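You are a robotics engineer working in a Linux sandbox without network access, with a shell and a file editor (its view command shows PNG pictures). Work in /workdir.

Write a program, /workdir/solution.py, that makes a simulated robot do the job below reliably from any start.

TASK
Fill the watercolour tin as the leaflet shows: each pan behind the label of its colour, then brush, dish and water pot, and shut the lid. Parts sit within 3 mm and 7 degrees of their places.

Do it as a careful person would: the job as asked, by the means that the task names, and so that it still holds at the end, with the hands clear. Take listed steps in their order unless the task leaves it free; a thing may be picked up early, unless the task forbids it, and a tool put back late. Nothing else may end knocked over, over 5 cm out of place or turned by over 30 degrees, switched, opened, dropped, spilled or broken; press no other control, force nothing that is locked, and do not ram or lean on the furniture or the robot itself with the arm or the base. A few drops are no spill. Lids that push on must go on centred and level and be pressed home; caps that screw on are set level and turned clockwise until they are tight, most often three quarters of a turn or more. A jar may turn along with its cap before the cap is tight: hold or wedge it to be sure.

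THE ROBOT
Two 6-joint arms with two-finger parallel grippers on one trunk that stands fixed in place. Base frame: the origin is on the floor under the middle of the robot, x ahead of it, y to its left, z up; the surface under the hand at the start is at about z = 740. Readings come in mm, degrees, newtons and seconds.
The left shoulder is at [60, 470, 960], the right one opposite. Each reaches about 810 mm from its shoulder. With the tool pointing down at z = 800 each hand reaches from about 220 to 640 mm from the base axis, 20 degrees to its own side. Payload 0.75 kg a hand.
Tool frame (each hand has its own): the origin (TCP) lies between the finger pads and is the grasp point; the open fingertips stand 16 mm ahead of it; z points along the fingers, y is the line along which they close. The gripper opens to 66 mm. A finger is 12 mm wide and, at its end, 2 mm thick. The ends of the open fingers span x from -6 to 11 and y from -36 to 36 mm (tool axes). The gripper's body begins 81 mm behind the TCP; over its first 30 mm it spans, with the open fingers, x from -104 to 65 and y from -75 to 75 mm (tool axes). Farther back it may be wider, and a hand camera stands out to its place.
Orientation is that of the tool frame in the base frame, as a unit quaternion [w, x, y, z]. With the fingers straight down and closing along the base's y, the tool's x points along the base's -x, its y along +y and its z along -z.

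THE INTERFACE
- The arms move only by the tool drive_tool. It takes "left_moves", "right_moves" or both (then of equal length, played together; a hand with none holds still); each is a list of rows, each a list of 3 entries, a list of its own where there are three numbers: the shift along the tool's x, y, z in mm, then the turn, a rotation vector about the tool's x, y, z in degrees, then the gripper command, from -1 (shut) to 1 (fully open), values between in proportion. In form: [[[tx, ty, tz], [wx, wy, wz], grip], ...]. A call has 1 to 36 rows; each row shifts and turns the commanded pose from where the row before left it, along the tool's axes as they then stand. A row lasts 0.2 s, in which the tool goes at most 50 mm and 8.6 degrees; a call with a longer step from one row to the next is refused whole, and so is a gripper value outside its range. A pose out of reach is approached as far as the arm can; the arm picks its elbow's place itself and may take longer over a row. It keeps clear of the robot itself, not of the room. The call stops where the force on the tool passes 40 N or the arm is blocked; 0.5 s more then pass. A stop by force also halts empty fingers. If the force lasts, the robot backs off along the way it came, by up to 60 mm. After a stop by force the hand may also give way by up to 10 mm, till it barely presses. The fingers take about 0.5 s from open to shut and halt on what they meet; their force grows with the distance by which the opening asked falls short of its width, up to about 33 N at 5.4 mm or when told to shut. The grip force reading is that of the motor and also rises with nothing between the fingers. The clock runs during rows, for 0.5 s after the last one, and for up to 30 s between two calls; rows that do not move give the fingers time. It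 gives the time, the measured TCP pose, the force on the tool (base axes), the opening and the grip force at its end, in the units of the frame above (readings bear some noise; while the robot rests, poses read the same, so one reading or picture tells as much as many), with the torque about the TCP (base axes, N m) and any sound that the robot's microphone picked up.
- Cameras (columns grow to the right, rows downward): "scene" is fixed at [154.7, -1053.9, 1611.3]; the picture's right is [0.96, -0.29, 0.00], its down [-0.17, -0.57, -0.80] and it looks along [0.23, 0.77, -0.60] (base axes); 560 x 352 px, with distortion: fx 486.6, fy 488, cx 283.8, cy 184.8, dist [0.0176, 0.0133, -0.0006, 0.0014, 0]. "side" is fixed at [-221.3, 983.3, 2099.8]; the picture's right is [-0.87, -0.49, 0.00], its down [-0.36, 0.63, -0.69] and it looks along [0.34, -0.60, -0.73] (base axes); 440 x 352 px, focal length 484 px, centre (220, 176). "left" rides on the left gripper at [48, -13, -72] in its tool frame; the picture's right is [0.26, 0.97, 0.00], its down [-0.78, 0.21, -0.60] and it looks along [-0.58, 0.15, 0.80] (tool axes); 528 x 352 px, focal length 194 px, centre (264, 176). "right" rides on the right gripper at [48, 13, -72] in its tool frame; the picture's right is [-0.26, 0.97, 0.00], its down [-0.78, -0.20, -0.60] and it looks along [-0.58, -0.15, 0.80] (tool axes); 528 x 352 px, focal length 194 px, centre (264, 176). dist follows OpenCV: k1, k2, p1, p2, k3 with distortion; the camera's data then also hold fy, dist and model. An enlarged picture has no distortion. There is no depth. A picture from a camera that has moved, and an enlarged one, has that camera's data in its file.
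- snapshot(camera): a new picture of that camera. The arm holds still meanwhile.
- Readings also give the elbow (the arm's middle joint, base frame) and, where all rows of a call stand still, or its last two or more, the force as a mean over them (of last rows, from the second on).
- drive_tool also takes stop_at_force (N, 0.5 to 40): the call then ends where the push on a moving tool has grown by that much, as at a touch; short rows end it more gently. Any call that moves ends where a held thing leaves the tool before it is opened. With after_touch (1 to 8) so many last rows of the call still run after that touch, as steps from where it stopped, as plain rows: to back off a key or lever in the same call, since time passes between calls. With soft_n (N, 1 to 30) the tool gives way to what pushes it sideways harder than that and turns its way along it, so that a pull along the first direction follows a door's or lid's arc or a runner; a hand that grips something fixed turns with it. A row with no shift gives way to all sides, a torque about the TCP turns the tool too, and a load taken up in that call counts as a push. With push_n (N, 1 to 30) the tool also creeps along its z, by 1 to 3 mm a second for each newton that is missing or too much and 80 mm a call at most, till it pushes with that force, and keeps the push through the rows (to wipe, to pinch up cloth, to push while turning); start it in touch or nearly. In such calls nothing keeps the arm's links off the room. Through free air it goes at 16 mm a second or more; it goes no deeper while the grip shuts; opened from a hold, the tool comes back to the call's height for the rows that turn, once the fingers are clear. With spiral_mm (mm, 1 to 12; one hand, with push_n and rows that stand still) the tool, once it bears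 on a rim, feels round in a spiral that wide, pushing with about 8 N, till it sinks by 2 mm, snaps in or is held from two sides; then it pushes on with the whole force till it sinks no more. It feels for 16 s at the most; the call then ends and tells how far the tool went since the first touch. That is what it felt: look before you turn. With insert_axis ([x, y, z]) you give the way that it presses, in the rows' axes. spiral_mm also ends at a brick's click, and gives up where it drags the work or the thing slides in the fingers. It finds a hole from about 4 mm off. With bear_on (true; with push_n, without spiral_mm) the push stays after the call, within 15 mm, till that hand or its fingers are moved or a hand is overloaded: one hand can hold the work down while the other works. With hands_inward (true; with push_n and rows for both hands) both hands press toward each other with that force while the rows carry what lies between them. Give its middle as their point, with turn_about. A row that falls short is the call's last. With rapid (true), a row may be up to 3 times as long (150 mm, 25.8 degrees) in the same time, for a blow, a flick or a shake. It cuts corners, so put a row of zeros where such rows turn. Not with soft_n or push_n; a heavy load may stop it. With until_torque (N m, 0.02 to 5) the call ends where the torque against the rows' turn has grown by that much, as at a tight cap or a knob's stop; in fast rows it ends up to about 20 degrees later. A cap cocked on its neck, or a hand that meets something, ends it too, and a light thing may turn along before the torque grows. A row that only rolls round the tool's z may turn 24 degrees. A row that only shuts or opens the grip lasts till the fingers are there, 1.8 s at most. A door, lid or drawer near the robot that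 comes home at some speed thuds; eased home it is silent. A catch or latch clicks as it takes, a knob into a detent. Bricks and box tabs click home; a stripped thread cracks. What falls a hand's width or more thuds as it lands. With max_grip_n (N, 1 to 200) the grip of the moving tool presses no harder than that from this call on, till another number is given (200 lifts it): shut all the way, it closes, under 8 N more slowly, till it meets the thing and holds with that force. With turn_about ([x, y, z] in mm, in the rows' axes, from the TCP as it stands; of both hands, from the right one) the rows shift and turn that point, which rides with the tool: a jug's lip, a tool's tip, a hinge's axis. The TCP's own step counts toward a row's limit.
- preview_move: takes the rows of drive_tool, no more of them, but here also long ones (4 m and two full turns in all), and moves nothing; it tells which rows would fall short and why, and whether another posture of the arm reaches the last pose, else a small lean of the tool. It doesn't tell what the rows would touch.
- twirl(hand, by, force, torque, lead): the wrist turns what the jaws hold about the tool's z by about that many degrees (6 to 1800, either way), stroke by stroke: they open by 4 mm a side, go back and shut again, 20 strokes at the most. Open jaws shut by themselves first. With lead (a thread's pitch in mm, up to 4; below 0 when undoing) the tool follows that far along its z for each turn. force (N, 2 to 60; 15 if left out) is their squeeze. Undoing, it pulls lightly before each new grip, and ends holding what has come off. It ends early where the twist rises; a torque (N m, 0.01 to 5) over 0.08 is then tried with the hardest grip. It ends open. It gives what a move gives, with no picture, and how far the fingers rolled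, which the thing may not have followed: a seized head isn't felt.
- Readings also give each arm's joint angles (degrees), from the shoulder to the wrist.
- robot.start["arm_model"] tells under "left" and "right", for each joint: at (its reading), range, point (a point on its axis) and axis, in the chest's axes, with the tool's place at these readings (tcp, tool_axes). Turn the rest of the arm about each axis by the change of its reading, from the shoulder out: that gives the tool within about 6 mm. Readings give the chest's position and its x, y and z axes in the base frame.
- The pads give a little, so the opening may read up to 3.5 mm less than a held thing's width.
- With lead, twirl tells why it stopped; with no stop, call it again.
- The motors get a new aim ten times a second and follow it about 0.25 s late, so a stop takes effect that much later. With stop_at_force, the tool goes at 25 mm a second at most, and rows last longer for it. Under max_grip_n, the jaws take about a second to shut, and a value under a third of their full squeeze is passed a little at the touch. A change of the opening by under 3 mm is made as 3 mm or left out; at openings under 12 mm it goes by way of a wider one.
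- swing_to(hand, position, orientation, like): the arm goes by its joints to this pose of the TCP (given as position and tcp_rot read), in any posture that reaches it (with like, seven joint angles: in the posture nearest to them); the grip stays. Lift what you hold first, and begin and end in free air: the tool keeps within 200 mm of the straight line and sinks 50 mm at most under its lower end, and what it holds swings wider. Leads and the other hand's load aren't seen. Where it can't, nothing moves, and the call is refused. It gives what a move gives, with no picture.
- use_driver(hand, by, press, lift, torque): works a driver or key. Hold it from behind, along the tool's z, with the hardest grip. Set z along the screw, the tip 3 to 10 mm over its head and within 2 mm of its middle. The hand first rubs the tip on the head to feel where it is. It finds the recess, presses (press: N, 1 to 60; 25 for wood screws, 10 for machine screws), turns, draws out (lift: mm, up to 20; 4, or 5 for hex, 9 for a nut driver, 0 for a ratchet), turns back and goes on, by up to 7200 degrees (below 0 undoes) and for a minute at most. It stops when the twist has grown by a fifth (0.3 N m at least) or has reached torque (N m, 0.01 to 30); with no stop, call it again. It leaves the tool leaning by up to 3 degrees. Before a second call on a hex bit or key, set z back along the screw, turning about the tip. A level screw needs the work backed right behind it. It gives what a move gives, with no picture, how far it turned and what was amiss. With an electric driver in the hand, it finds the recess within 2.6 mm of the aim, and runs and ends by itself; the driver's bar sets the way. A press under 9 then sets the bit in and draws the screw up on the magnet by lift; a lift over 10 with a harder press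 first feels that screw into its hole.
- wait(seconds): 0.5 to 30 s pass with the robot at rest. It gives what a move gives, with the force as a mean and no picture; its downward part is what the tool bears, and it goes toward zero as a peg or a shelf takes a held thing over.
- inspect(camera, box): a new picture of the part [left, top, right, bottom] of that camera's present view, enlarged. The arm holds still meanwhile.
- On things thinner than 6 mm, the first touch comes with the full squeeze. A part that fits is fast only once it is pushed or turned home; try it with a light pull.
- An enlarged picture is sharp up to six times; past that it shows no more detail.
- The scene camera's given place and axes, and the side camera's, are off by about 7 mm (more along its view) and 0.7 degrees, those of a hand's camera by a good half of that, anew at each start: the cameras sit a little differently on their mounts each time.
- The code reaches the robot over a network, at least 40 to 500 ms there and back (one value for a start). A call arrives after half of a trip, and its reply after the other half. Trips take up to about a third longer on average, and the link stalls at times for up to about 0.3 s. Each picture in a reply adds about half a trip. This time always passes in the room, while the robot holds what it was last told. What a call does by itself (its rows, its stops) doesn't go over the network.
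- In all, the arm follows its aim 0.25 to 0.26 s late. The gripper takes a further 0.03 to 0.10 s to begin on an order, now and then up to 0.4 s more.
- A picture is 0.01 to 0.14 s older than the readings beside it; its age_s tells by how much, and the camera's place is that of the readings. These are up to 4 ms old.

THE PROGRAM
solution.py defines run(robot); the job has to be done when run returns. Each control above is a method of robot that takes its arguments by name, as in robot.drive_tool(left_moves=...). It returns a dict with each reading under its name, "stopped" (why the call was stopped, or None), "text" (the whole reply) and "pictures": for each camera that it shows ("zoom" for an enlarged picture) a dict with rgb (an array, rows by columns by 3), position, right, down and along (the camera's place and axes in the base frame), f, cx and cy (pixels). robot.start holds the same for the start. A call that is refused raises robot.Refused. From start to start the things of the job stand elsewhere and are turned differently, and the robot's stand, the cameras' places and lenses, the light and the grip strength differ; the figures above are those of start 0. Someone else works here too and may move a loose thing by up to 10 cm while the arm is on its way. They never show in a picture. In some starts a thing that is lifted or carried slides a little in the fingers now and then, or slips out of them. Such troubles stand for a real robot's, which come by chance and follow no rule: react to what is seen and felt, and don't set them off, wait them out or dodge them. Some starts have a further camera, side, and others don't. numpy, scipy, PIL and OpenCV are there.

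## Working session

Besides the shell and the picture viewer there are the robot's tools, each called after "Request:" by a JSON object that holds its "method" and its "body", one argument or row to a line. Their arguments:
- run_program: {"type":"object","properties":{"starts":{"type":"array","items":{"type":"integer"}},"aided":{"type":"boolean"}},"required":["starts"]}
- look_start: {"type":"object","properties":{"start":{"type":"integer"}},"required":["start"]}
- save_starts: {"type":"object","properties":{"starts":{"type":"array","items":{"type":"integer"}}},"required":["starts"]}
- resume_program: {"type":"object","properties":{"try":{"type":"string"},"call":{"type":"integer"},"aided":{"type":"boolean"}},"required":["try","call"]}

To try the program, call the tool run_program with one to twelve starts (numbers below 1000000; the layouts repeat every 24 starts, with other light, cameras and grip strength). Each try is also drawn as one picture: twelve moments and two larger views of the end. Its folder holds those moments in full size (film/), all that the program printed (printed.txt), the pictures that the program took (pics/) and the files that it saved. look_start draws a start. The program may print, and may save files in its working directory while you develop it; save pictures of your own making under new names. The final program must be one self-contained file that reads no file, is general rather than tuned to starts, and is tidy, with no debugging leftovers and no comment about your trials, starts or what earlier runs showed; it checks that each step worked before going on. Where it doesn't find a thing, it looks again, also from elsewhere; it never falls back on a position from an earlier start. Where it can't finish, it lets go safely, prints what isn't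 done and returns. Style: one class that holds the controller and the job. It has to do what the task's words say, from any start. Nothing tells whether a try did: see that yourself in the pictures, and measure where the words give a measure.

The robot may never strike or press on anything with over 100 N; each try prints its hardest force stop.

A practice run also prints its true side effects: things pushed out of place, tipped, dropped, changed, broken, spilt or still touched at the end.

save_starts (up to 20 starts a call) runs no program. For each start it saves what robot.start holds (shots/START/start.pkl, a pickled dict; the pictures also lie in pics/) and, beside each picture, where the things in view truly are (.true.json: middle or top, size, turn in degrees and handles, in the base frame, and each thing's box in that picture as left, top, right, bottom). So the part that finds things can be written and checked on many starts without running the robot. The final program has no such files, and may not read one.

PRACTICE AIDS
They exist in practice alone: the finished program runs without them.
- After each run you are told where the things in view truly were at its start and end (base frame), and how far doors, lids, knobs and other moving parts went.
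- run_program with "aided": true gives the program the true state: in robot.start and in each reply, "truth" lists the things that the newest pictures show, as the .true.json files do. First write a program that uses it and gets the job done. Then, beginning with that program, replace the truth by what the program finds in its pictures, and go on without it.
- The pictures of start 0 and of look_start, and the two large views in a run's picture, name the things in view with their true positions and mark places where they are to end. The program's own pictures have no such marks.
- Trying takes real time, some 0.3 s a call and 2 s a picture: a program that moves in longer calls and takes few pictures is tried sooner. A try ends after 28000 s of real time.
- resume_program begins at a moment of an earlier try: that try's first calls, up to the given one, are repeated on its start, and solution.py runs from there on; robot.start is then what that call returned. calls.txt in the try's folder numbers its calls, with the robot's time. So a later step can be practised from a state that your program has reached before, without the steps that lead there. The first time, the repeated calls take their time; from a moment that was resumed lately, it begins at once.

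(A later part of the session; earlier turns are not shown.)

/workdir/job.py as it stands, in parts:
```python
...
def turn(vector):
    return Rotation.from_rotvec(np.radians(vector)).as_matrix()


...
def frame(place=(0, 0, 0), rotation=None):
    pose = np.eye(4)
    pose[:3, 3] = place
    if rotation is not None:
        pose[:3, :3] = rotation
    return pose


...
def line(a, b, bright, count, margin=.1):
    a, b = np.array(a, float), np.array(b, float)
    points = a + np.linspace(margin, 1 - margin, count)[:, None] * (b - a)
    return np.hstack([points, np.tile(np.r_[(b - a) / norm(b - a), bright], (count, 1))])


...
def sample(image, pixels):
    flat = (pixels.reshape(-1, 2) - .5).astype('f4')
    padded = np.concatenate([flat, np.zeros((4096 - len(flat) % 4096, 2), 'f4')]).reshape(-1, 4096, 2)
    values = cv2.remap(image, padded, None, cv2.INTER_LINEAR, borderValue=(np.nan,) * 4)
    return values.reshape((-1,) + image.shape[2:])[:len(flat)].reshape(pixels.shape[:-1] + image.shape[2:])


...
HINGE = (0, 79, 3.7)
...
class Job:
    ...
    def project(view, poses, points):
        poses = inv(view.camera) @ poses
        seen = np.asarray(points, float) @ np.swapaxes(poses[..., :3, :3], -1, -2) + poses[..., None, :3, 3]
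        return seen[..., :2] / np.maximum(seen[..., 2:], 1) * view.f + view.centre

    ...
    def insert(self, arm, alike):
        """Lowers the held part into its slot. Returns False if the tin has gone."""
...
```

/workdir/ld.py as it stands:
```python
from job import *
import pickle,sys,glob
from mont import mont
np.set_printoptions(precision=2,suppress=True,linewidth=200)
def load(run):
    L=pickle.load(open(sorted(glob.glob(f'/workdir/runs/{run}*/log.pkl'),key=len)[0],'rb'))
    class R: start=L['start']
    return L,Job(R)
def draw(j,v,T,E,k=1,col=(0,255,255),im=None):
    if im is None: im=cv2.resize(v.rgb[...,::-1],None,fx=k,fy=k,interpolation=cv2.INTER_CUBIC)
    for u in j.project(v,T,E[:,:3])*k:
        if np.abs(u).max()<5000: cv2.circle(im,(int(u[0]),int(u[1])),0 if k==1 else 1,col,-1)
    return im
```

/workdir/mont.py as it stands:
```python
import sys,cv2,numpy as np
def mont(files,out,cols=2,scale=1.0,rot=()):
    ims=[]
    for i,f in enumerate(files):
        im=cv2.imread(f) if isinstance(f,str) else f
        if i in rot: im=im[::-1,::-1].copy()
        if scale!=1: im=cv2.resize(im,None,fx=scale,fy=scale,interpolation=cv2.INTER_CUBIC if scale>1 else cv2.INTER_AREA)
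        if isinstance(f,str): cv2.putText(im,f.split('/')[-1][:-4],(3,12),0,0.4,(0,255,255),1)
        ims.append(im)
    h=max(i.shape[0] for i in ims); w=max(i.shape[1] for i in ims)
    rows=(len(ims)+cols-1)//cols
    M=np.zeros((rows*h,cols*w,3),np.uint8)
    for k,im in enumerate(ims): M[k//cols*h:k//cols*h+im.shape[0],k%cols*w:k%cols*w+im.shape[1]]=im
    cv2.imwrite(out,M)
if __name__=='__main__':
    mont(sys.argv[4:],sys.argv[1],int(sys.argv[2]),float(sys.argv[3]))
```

View /workdir/pics/m.png

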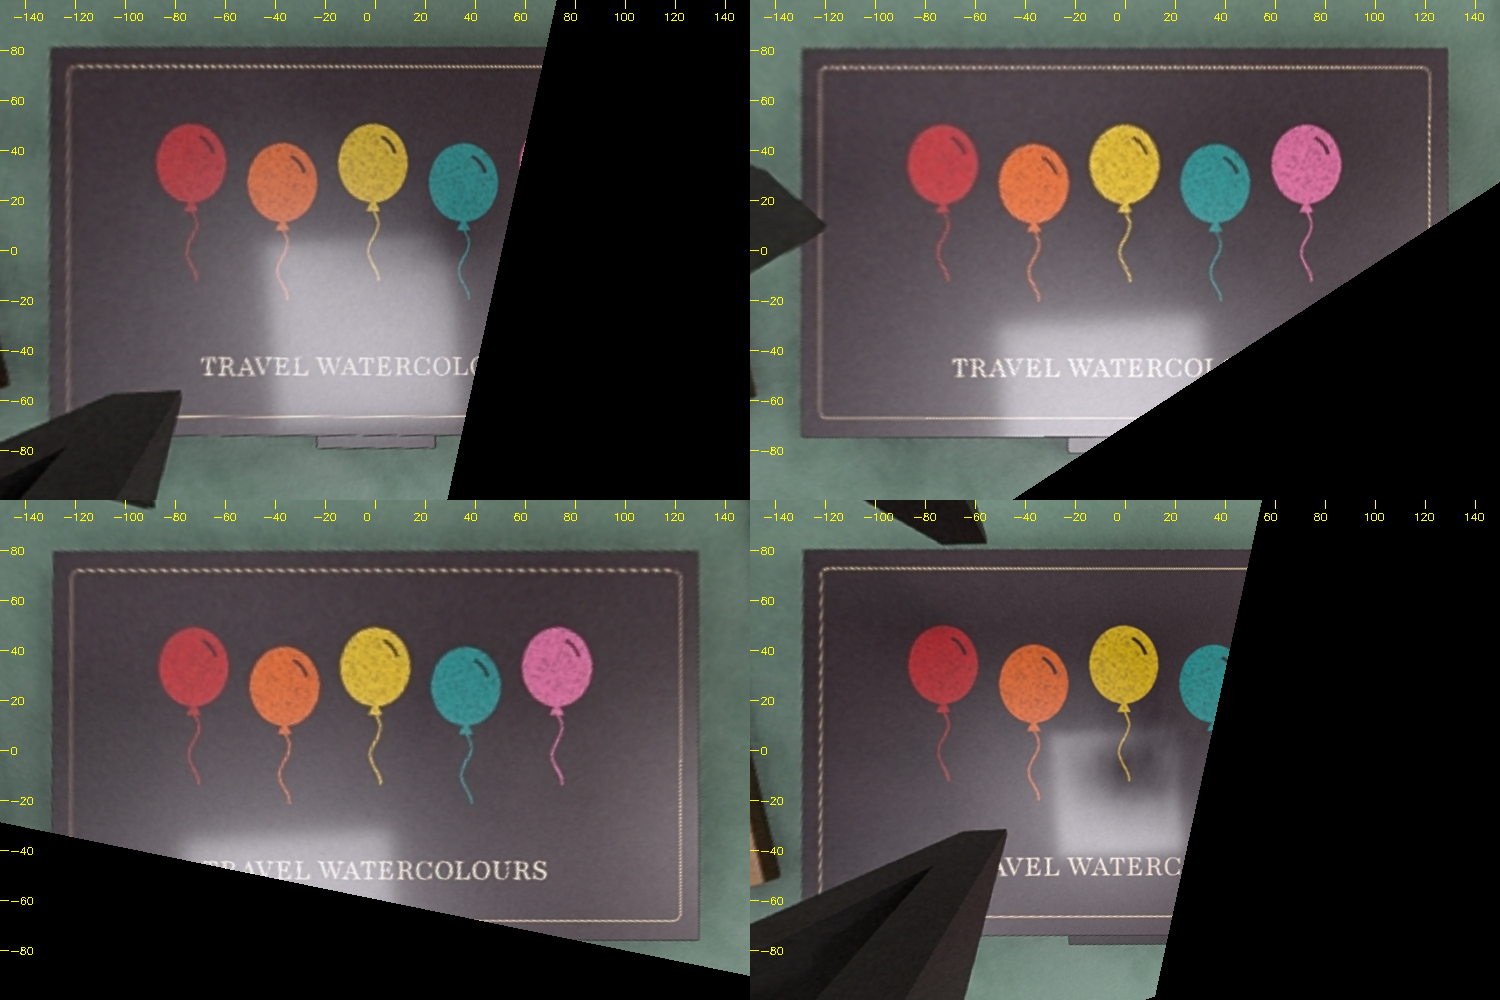

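```bash
cd /workdir && cat > /tmp/v.py <<'EOF'
import sys; sys.path.insert(0,'/workdir')
from ld import *
ims=[]
xs=np.arange(-150,150,.6); ys=np.arange(20,-180,-.6)
G=np.stack([*np.meshgrid(xs,ys),np.zeros((len(ys),len(xs)))],-1)
for run,i,ang in (('029_start9',0,135),('026_start3',2,135),('026_start3',10,135)):
    L,j=load(run); V=L['views']; v=V[i]
    tin=[c for c in v.calls if c[0]=='tin'][0][5]
    H=tin@frame(HINGE,turn([-ang,0,0]))
    im=np.nan_to_num(sample(v.rgb.astype('f4'),j.project(v,H,G.reshape(-1,3)).reshape(len(ys),len(xs),2)))[...,::-1].astype('u1').copy()
    for x in range(-140,141,20): cv2.line(im,(int((x+150)/.6),0),(int((x+150)/.6),8),(0,255,255)); cv2.putText(im,str(x),(int((x+150)/.6)-12,20),0,.35,(0,255,255))
    for y in range(-160,1,20): cv2.line(im,(0,int((20-y)/.6)),(8,int((20-y)/.6)),(0,255,255)); cv2.putText(im,str(y),(10,int((20-y)/.6)+4),0,.35,(0,255,255))
    ims+=[im,cv2.resize(v.rgb[...,::-1],im.shape[1::-1])]
mont(ims[::2]+ims[1::2],'pics/m.png',3,1)
EOF
python /tmp/v.py
```

```text
(no output)
```

View /workdir/pics/m.png

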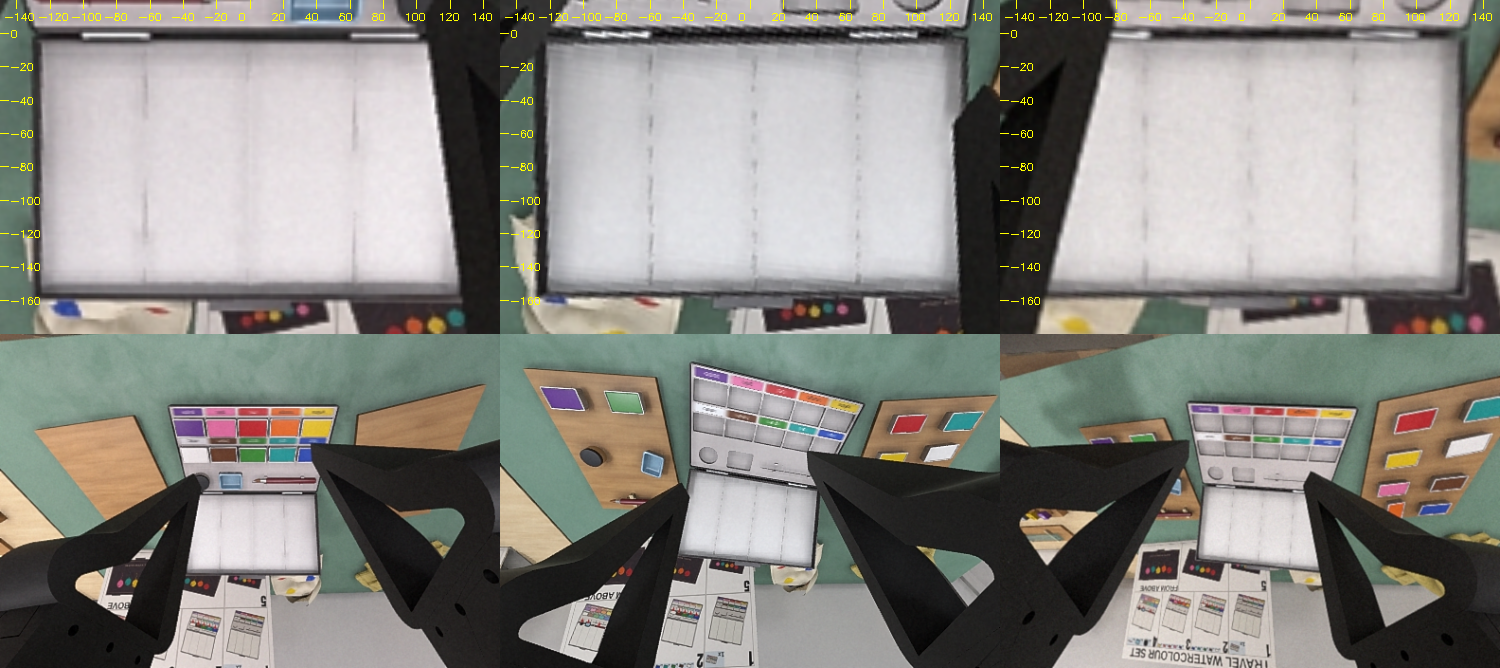

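```bash
cd /workdir && wc -l job.py && sed -n 1,420p job.py
```

```text
1123 job.py
"""Fills the watercolour tin with its ten pans, brush, dish and water pot, and shuts the lid.

Poses are 4 x 4 matrices in mm and degrees. A hand's frame lies between its fingertips, a part's in the middle
of its top, and the tin's in the middle of its insert, with x along the rows and y toward the hinge.
An edge model is an array of rows: a point, the edge's direction there, and the direction to its brighter side.
"""
from itertools import product
from types import SimpleNamespace

import cv2
import numpy as np
from numpy.linalg import inv, norm
from scipy.optimize import least_squares, linear_sum_assignment
from scipy.spatial.transform import Rotation


def turn(vector):
    return Rotation.from_rotvec(np.radians(vector)).as_matrix()


def turn_of(matrix):
    return np.degrees(Rotation.from_matrix(matrix[:3, :3]).as_rotvec())


def frame(place=(0, 0, 0), rotation=None):
    pose = np.eye(4)
    pose[:3, 3] = place
    if rotation is not None:
        pose[:3, :3] = rotation
    return pose


def frames(vectors):
    """Poses from rows of three turns and three shifts."""
    poses = np.tile(np.eye(4), (len(vectors), 1, 1))
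    poses[:, :3, :3], poses[:, :3, 3] = turn(vectors[:, :3]), vectors[:, 3:]
    return poses


def level(place, yaw):
    return frame(place, turn([0, 0, yaw]))


def yaw_of(pose):
    return np.degrees(np.arctan2(pose[1, 0], pose[0, 0]))


def tilt_of(pose):
    return np.degrees(np.arccos(min(abs(pose[2, 2]), 1)))


def raised(pose, height):
    return frame([0, 0, height]) @ pose


def carry(pose, points):
    return np.asarray(points, float) @ pose[:3, :3].T + pose[:3, 3]


def carry_edges(pose, edges):
    return np.hstack([carry(pose, edges[:, :3]), edges[:, 3:6] @ pose[:3, :3].T, edges[:, 6:] @ pose[:3, :3].T])


def gap(a, b):
    return norm(a[:3, 3] - b[:3, 3]), norm(turn_of(inv(a) @ b))


def blend(a, b, share):
    return frame(a[:3, 3] + share * (b[:3, 3] - a[:3, 3]), a[:3, :3] @ turn(share * turn_of(inv(a) @ b)))


def between(a, b, step, angle=8.):
    count = int(max(np.array(gap(a, b)) / [step, angle])) + 1
    return [blend(a, b, (k + 1) / count) for k in range(count)]


def pointing_down(yaw, lean=0, roll=0):
    """A hand's rotation; it leans toward the side of its camera and rolls toward a finger."""
    return turn([0, 0, yaw]) @ turn([roll, 0, 0]) @ np.diag([-1., 1, -1]) @ turn([0, -lean, 0])


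def lattice(xs, ys, zs):
    return np.array(list(product(xs, ys, zs)), float)


def corners(length, width, height):
    return lattice((-length / 2, length / 2), (-width / 2, width / 2), (0, -height))


def distance_to_box(points, pose, size):
    beyond = np.abs(carry(inv(pose), points) + [0, 0, size[2] / 2]) - np.array(size) / 2
    return (norm(beyond.clip(0), axis=1) + beyond.max(1).clip(None, 0)).min()


def line(a, b, bright, count, margin=.1):
    a, b = np.array(a, float), np.array(b, float)
    points = a + np.linspace(margin, 1 - margin, count)[:, None] * (b - a)
    return np.hstack([points, np.tile(np.r_[(b - a) / norm(b - a), bright], (count, 1))])


def rectangle(x, y, length, width, out, counts=(10, 6), margin=.12):
    a, b = length / 2, width / 2
    return np.vstack([edge for s in (-1, 1) for edge in (
        line([x - a, y + s * b, 0], [x + a, y + s * b, 0], [0, s * out, 0], counts[0], margin),
        line([x + s * a, y - b, 0], [x + s * a, y + b, 0], [s * out, 0, 0], counts[1], 1.4 * margin))])


def circle(x, y, radius, count=36):
    a = np.arange(count) * 2 * np.pi / count
    c, s, zero = np.cos(a), np.sin(a), 0 * a
    return np.c_[x + radius * c, y + radius * s, zero, -s, c, zero, c, s, zero]


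def wall_edges(eye):
    edges = rectangle(0, 0, 258.6, 154.6, -1, (50, 40), .03)
    slant = ((eye - edges[:, :3]) * edges[:, 6:]).sum(1) / eye[2]
    edges[slant < 0, 2] = 3.7
    return edges[slant < 1]


def pot_edges(eye):
    edges = circle(0, 0, 16, 96)
    edges[edges[:, 6:8] @ eye[:2] > 16, 2] = -5
    return edges


def brush_edges(eye):
    around = np.arctan2(eye[1], eye[2] + 6)
    edges = []
    for s in (-1, 1):
        out = np.array([0, s * np.cos(around), -s * np.sin(around)])
        edges.append(line(5.2 * out + [-60, 0, -6], 5.7 * out + [36, 0, -6], out, 40, .04))
    for x, radius, bright, count in ((35.7, 4.6, 1, 14), (45.7, 3.2, -1, 24), (-59.5, 4.8, -1, 14)):
        a = around + np.linspace(-.9, .9, count)
        c, s, zero = np.cos(a), np.sin(a), 0 * a
        edges.append(np.c_[zero + x, radius * s, radius * c - 6, zero, c, -s, zero + bright, zero, zero])
    return np.vstack(edges)


def sample(image, pixels):
    flat = (pixels.reshape(-1, 2) - .5).astype('f4')
    padded = np.concatenate([flat, np.zeros((4096 - len(flat) % 4096, 2), 'f4')]).reshape(-1, 4096, 2)
    values = cv2.remap(image, padded, None, cv2.INTER_LINEAR, borderValue=(np.nan,) * 4)
    return values.reshape((-1,) + image.shape[2:])[:len(flat)].reshape(pixels.shape[:-1] + image.shape[2:])


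def chroma(rgb):
    log = np.log(np.asarray(rgb, 'f4') + 15)
    return np.stack([log[..., 0] - log[..., 1], log[..., 2] - (log[..., 0] + log[..., 1]) / 2], -1)


def colour_misfit(seen, paint):
    """How badly a paint explains a seen colour, allowing for the strength of the light and for glare."""
    light, glare = np.meshgrid(np.geomspace(.45, 2, 15), np.linspace(0, 1, 40) ** 2)
    shown = 255 * (light[..., None] * (np.array(paint) / 255) ** 2.2 + glare[..., None]) ** (1 / 2.2)
    return (norm(shown - seen, axis=2) + 14 * glare + 8 * np.abs(np.log(light))).min()


TABLE, BOARD, INSERT, TRAVEL = 740., 749., 750.3, 790.
REACH = 585.
TIPS = frame([3.9, 0, 14.4])
JOINTS = [0, 1, 3, 4, 5, 6]
FINGER = np.array([[x, y, -z] for z, y, back, front in (
    (0, 0, -5, 5), (0, 2, -5, 5), (7, 5, -7, 6), (14, 8, -10, 8), (25, 13, -15, 10), (45, 23, -24, 14))
    for x in (back, 0, front)], float)
FINGER_BLOCKS = (((5, 0, 0), (-5, 0, 0), (5, 2, 0), (14, 23, -45), (14, 0, -45), (-24, 3, -50), (-24, 30, -50)),
                 [*lattice((-120, 6), (10, 58), (-52, -70)), (6, 18, -40), (6, 56, -40)])
BODY = np.vstack([lattice((-32, 0, 32), range(-75, 76, 15), (-95, -125)),
                  lattice(range(-104, -32, 15), range(-40, 41, 20), (-95, -125)),
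                  lattice((35, 50, 65), range(-30, 31, 15), (-80, -110))])

COLOURS = dict(blue=(45, 75, 170), teal=(35, 150, 148), green=(70, 165, 65), brown=(100, 65, 45),
               white=(210, 212, 214), yellow=(222, 196, 40), orange=(218, 104, 37), red=(185, 52, 56),
               pink=(225, 118, 168), purple=(122, 72, 178))
WELLS = {name: ((i % 5 - 2) * 50.9, (-1.8, -46.8)[i // 5]) for i, name in enumerate(COLOURS)}
SLOTS = dict(WELLS, brush=(-60.1, 51.8), dish=(42.1, 51.8), pot=(99.2, 51.8))
TIN_EDGES = np.vstack([rectangle(x, y, 48.2, 29.2, 1) for x, y in WELLS.values()]
                      + [rectangle(x, y - 22.57, 45.7, 10.87, 1, (10, 2), .2)
                         for name, (x, y) in WELLS.items() if name != 'white']
                      + [rectangle(*SLOTS['brush'], 122.6, 12.9, 1, (20, 3), .15),
                         rectangle(*SLOTS['dish'], 45.2, 35.3, 1, margin=.2), circle(*SLOTS['pot'], 16.5)])
TIN_PAINT = np.array(
    [[x + dx, y - 22.57 + dy, 0, *COLOURS[name]] for name, (x, y) in WELLS.items()
     for dx in (-19, -14, 14, 19) for dy in (-3, 3)]
    + [[x + dx, y + dy, 0, 200, 200, 200] for x, y in WELLS.values()
       for dx, dy in ((-14, -15.5), (14, -15.5), (25.4, -22.5), (25.4, 0))]
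    + [[x, y, 0, 200, 200, 200] for x in range(-120, 121, 20) for y in (20, 30, 72)], float)
TIN_WALLS = ([(frame([0, y, 3.7]), (264, 3, 14)) for y in (-78, 78)]
             + [(frame([x, 0, 3.7]), (3, 159, 14)) for x in (-130.5, 130.5)])
HINGE = (0, 79, 3.7)
LID_OPEN, LID_SIZE = 135, (264, 166, 17.5)
FORKS = ((105, 60, 8), (80, 60, 8), (105, 48, 8), (105, 60, -10), (105, 48, -10), (80, 60, 20), (60, 60, 20),
         (60, 60, 28), (105, 40, -20))
RIM = rectangle(0, 0, 47.35, 28.2, -1, (20, 12)), rectangle(0, 0, 44.9, 25.75, 1, (20, 12))
HALF_TURNS = [level((0, 0, 0), yaw) for yaw in (0, 180)]
QUARTER_TURNS = [level((0, 0, 0), yaw) for yaw in (0, 180, 90, 270)]
ALL_TURNS = [level((0, 0, 0), yaw) for yaw in range(0, 360, 30)]
ROLLS = [frame([0, 0, -6], turn([roll, 0, 0])) @ frame([0, 0, 6]) for roll in (0, 10, -10, 20, -20, 30, -30)]

# top: usual height when loose; seat: height of the top over the insert when home; grip: where the fingertips go;
# sides: the ways it can be taken; alike: the turns that leave it looking the same; patch: where its colour shows.
PAN = SimpleNamespace(
    size=(47, 28, 14), top=BOARD + 12, seat=7.7, grip=(0, 0, -7.5), sides=QUARTER_TURNS, alike=HALF_TURNS, period=180,
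    free=np.ones(6), edges=lambda eye: np.vstack(RIM), tone=lambda rgb: rgb.min(2), patch=lattice(range(-16, 17, 4), (-8, 0, 8), (-1,)))
PALE_PAN = SimpleNamespace(**dict(vars(PAN), edges=lambda eye: RIM[0]))
DISH = SimpleNamespace(
    size=(44, 34.4, 15), top=BOARD + 13, seat=7, grip=(0, 0, -7.5), sides=QUARTER_TURNS, alike=HALF_TURNS,
    period=180, free=np.ones(6), edges=lambda eye: rectangle(0, 0, 44.3, 34.5, -1, (28, 20), .15),
    tone=lambda rgb: (rgb @ [-.7, 0, 1] + 60).clip(0), patch=lattice(range(-18, 19, 4), (-13, 0, 13), (0,)))
POT = SimpleNamespace(
    size=(32, 32, 19), top=BOARD + 17, seat=12.2, grip=(0, 0, -8), sides=ALL_TURNS, alike=ALL_TURNS, period=1,
    free=np.array([1, 1, 0, 1, 1, 1]), edges=pot_edges, tone=lambda rgb: rgb.max(2), patch=lattice(range(-9, 10, 3), (-9, 0, 9), (0,)))
BRUSH = SimpleNamespace(
    size=(120, 12, 12), top=BOARD + 16, seat=8.7, grip=(-3, 0, -8.5), alike=ROLLS, period=360, edges=brush_edges,
    free=np.array([0, 1, 1, 1, 1, 1]),
    sides=[roll @ side for roll in ROLLS[:5] for side in HALF_TURNS],
    tone=lambda rgb: 150 * (rgb[..., 1] + 8.) / (rgb[..., 0] + 8.), patch=lattice(range(-50, 31, 8), (-2, 0, 2), (-1,)))
PARTS = ([(name, PAN, paint) for name, paint in COLOURS.items()]
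         + [('brush', BRUSH, (135, 52, 60)), ('dish', DISH, (130, 170, 205)), ('pot', POT, (70, 73, 77))])


class Trouble(Exception):
    """A step did not work out."""


class Job:
    def __init__(self, robot):
        self.robot = robot
        self.random = np.random.default_rng(0)
        self.arms = [self.make_arm(name, side) for name, side in (('left', 1), ('right', -1))]
        self.arm = None
        self.tin = level([450, -30, INSERT], -90)
        self.surveyed = self.mat = None
        self.lid_angle, self.shut = LID_OPEN, False
        self.parts = [SimpleNamespace(name=name, kind=kind, paint=paint, slot=frame([*SLOTS[name], kind.seat]),
                                      pose=None, colour=None, last=None, rest=None, ghosts=[], seated=False, relays=0)
                      for name, kind, paint in PARTS]

    # Kinematics

    def make_arm(self, name, side):
        start = self.robot.start
        model, chest = start['arm_model'][name], np.array(start['chest position'])
        axes = np.array(model['axis'])[JOINTS]
        arm = SimpleNamespace(
            name=name, side=side, axes=axes / norm(axes, axis=1)[:, None],
            points=np.array(model['point'])[JOINTS] + chest, zero=np.array(model['at'])[JOINTS],
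            limits=np.array(model['range'])[JOINTS],
            home=frame(model['tcp'] + chest, Rotation.from_matrix(np.array(model['tool_axes']).T).as_matrix()),
            offset=np.zeros(6), white=np.full(3, 200.), grip=1., part=None, hold=None, parked=False,
            lag=np.array([[.1, 1., .85, .12, .2, .2], [-.1, -.3, -.15, -.12, -.2, -.2]]))
        self.read(arm, start)
        picture = start['pictures'][name]
        axes = Rotation.from_matrix(np.c_[picture['right'], picture['down'], picture['along']]).as_matrix()
        arm.eye = inv(arm.tool @ TIPS) @ frame(picture['position'], axes)
        return arm

    @staticmethod
    def forward(arm, joints):
        pose, columns = np.eye(4), []
        for axis, point, spin in zip(arm.axes, arm.points, turn(arm.axes * (joints - arm.zero)[:, None])):
            columns.append((pose[:3, :3] @ axis, carry(pose, point)))
            pose = pose @ frame(point - spin @ point, spin)
        pose = pose @ arm.home
        axes, points = np.array(columns).transpose(1, 0, 2)
        return pose, np.vstack([np.radians(np.cross(axes, pose[:3, 3] - points)).T, axes.T])

    def inverse(self, arm, tool, joints):
        for _ in range(40):
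            pose, jacobian = self.forward(arm, joints)
            error = np.r_[tool[:3, 3] - pose[:3, 3], turn_of(tool @ inv(pose))]
            if norm(error) < .003:
                return joints
            step = np.linalg.solve(jacobian.T @ jacobian + 1e-3 * np.eye(6), jacobian.T @ error)
            joints = joints + step * min(1, 20 / np.abs(step).max())
        raise Trouble('a pose is out of reach')

    def hand(self, arm, joints=None):
        """Where the fingertips truly are at these joint readings."""
        return self.forward(arm, (arm.joints if joints is None else joints) + arm.offset)[0] @ TIPS

    def joints_for(self, arm, hand, near=None):
        if near is None:
            towards = hand[:3, 3] - arm.points[1]
            waist = -arm.side * np.degrees(np.arctan2(towards[1], towards[0]))
            near = np.array([waist, 25, 70, 0, 75, (arm.side * yaw_of(hand) + waist) % 360 - 180])
        return self.inverse(arm, hand @ inv(TIPS), near + arm.offset) - arm.offset

    @staticmethod
    def wrist(arm, hand):
        """From the shoulder to the wrist."""
        return carry(hand, [0, 0, -200] - TIPS[:3, 3]) - arm.points[1]

    def reaches(self, arm, hand, limit=REACH, margin=10):
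        if not 260 < norm(self.wrist(arm, hand)) < limit:
            return False
        try:
            joints = self.joints_for(arm, hand)
        except Trouble:
            return False
        return joints[4] > 12 and min((joints - arm.limits[:, 0]).min(), (arm.limits[:, 1] - joints).min()) > margin

    def within_reach(self, arm, hand):
        wrist = self.wrist(arm, hand)
        share = np.sqrt(max((REACH + 8) ** 2 - wrist[2] ** 2, 0)) / norm(wrist[:2])
        return frame([*(wrist[:2] * min(share - 1, 0)), 0]) @ hand

    # Moving

    def read(self, arm, reply):
        arm.tool = frame(reply[arm.name + '_position'],
                         Rotation.from_quat(np.roll(reply[arm.name + '_tcp_rot'], -1)).as_matrix())
        arm.joints = self.inverse(arm, arm.tool, np.array(reply[arm.name + '_joint angles'])[JOINTS])
        arm.opening = reply[arm.name + '_opening']

    def anchor(self, arm):
        """Sets the commanded pose, which is not reported, to a known one."""
        quaternion = np.roll(Rotation.from_matrix(arm.tool[:3, :3]).as_quat(), 1)
        arm.command = arm.tool
        try:
            self.read(arm, self.robot.swing_to(hand=arm.name, position=arm.tool[:3, 3].tolist(),
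                                               orientation=quaternion.tolist(),
                                               like=np.insert(arm.joints, 2, 0).tolist()))
        except self.robot.Refused:
            self.read(arm, self.robot.wait(seconds=.5))

    def drive(self, arm, commands, rest=0):
        rows = []
        for command in commands:
            for pose in between(arm.command, command, 49, 8.5):
                step = inv(arm.command) @ pose
                rows.append([step[:3, 3].round(1).tolist(), turn_of(step).round(2).tolist(), arm.grip])
                arm.command = arm.command @ frame(rows[-1][0], turn(rows[-1][1]))
        rows += [[[0, 0, 0], [0, 0, 0], arm.grip]] * rest
        for first in range(0, len(rows), 36):
            reply = self.robot.drive_tool(**{arm.name + '_moves': rows[first:first + 36]})
            self.read(arm, reply)
            if reply['stopped']:
                raise Trouble('the %s arm was stopped: %s' % (arm.name, reply['stopped']))

    def aim(self, arm, joints, way):
        """The command that brings the joints there against sag and friction, moving each the given way."""
        wrist = self.wrist(arm, self.hand(arm, joints))
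        backward, forward = arm.lag + np.outer([.0029, .0013], [0, norm(wrist[:2]), 0, 0, 0, 0])
        return self.forward(arm, joints - (backward + forward) / 2 - way * (forward - backward) / 2)[0]

    def move(self, arm, *goals, step=35.):
        pose, joints, commands = self.hand(arm), arm.joints, []
        for goal in goals:
            for pose in between(pose, goal, step):
                wanted = self.joints_for(arm, pose, joints)
                way, joints = np.clip((wanted - joints) / .2, -1, 1), wanted
                commands.append(self.aim(arm, joints, way))
        self.drive(arm, commands + [commands[-1], self.aim(arm, joints, 0)])
        if gap(self.hand(arm), pose)[0] > 25:
            raise Trouble('the %s arm did not arrive' % arm.name)

    def ease(self, arm, goal, learn=.3, brief=False):
        """A short, exact move that ends slowly, or a brief one that keeps up its push. Returns its miss."""
        joints = self.joints_for(arm, goal, arm.joints)
        way = np.clip((joints - arm.joints) / .04, -1, 1)
        start, end = arm.command, self.aim(arm, joints, way)
        count = 7 + int(gap(start, end)[0] / 15)
        shares = 1 - (1 - np.arange(1, count + 2).clip(0, count) / count) ** 2.5
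        self.drive(arm, between(start, end, 6) if brief else
                   [blend(start, end, share) for share in shares] + [self.aim(arm, joints, 0)])
        moved = np.flatnonzero(np.abs(way) == 1)
        arm.lag[(way[moved] > 0).astype(int), moved] += learn * (arm.joints - joints)[moved].clip(-.6, .6)
        return (self.hand(arm) - goal)[:3, 3]

    def lower(self, arm, goal, clear):
        """Steers the hand down onto a pose till it meets something; above clear it cannot. Returns the height left."""
        aim = height = (self.hand(arm) - goal)[2, 3]
        while aim > -3.5 and height - aim < 4:
            aim = max(min(aim, height) - 2.5, -3.5)
            height = aim + self.ease(arm, raised(goal, aim), .35 * (aim > clear), brief=True)[2]
        self.drive(arm, [self.aim(arm, arm.joints, 0)])
        return height

    def set_opening(self, arm, opening, rest=3):
        arm.grip = float(np.clip(opening / 33 - 1, -1, 1))
        self.drive(arm, [], rest)

    def lid(self, angle):
        """The middle of the lid's outer face."""
        return self.tin @ frame(HINGE, turn([-angle, 0, 0])) @ frame([0, -LID_SIZE[1] / 2, LID_SIZE[2]])

    @staticmethod
    def hull(hand, opening):
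        finger = FINGER + [0, opening / 2, 0]
        return carry(hand, np.vstack([finger, finger * [1, -1, 1], BODY]))

    def travel(self, arm, goal):
        """Goes to a pose as low as the open lid allows, so that a part that slips has not far to fall."""
        self.engage(arm)
        start = self.hand(arm)
        spin = self.hand(arm, (arm.joints + self.joints_for(arm, goal)) / 2)[:3, :3]
        routes = []
        for height, detour in ((0, 0), (0, 60), (50, 0), (50, 60), (110, 0), (150, 60)):
            first, last = (raised(pose, max(TRAVEL + height - pose[2, 3], 0)) for pose in (start, goal))
            middle = frame((first + last)[:3, 3] / 2 - detour * self.tin[:3, 1], spin)
            route = [self.within_reach(arm, pose) for pose in (first, middle, last)] + [goal]
            room = min(self.room_by_lid(arm, pose) for a, b in zip(route[:2], route[1:]) for pose in between(a, b, 15))
            routes.append((min(room, 25, self.room_by_lid(arm, goal) - 1), -len(routes), route))
        self.move(arm, *max(routes)[2])

    def room_by_lid(self, arm, hand):
        points = self.hull(hand, arm.opening)
        if arm.part:
            points = np.vstack([points, carry(hand @ arm.hold, corners(*arm.part.kind.size))])
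        return distance_to_box(points, self.lid(self.lid_angle), LID_SIZE)

    def engage(self, arm):
        for other in self.arms:
            if other is not arm and not other.parked:
                self.park(other)
        self.arm, arm.parked = arm, False

    def park(self, arm):
        self.arm = arm
```

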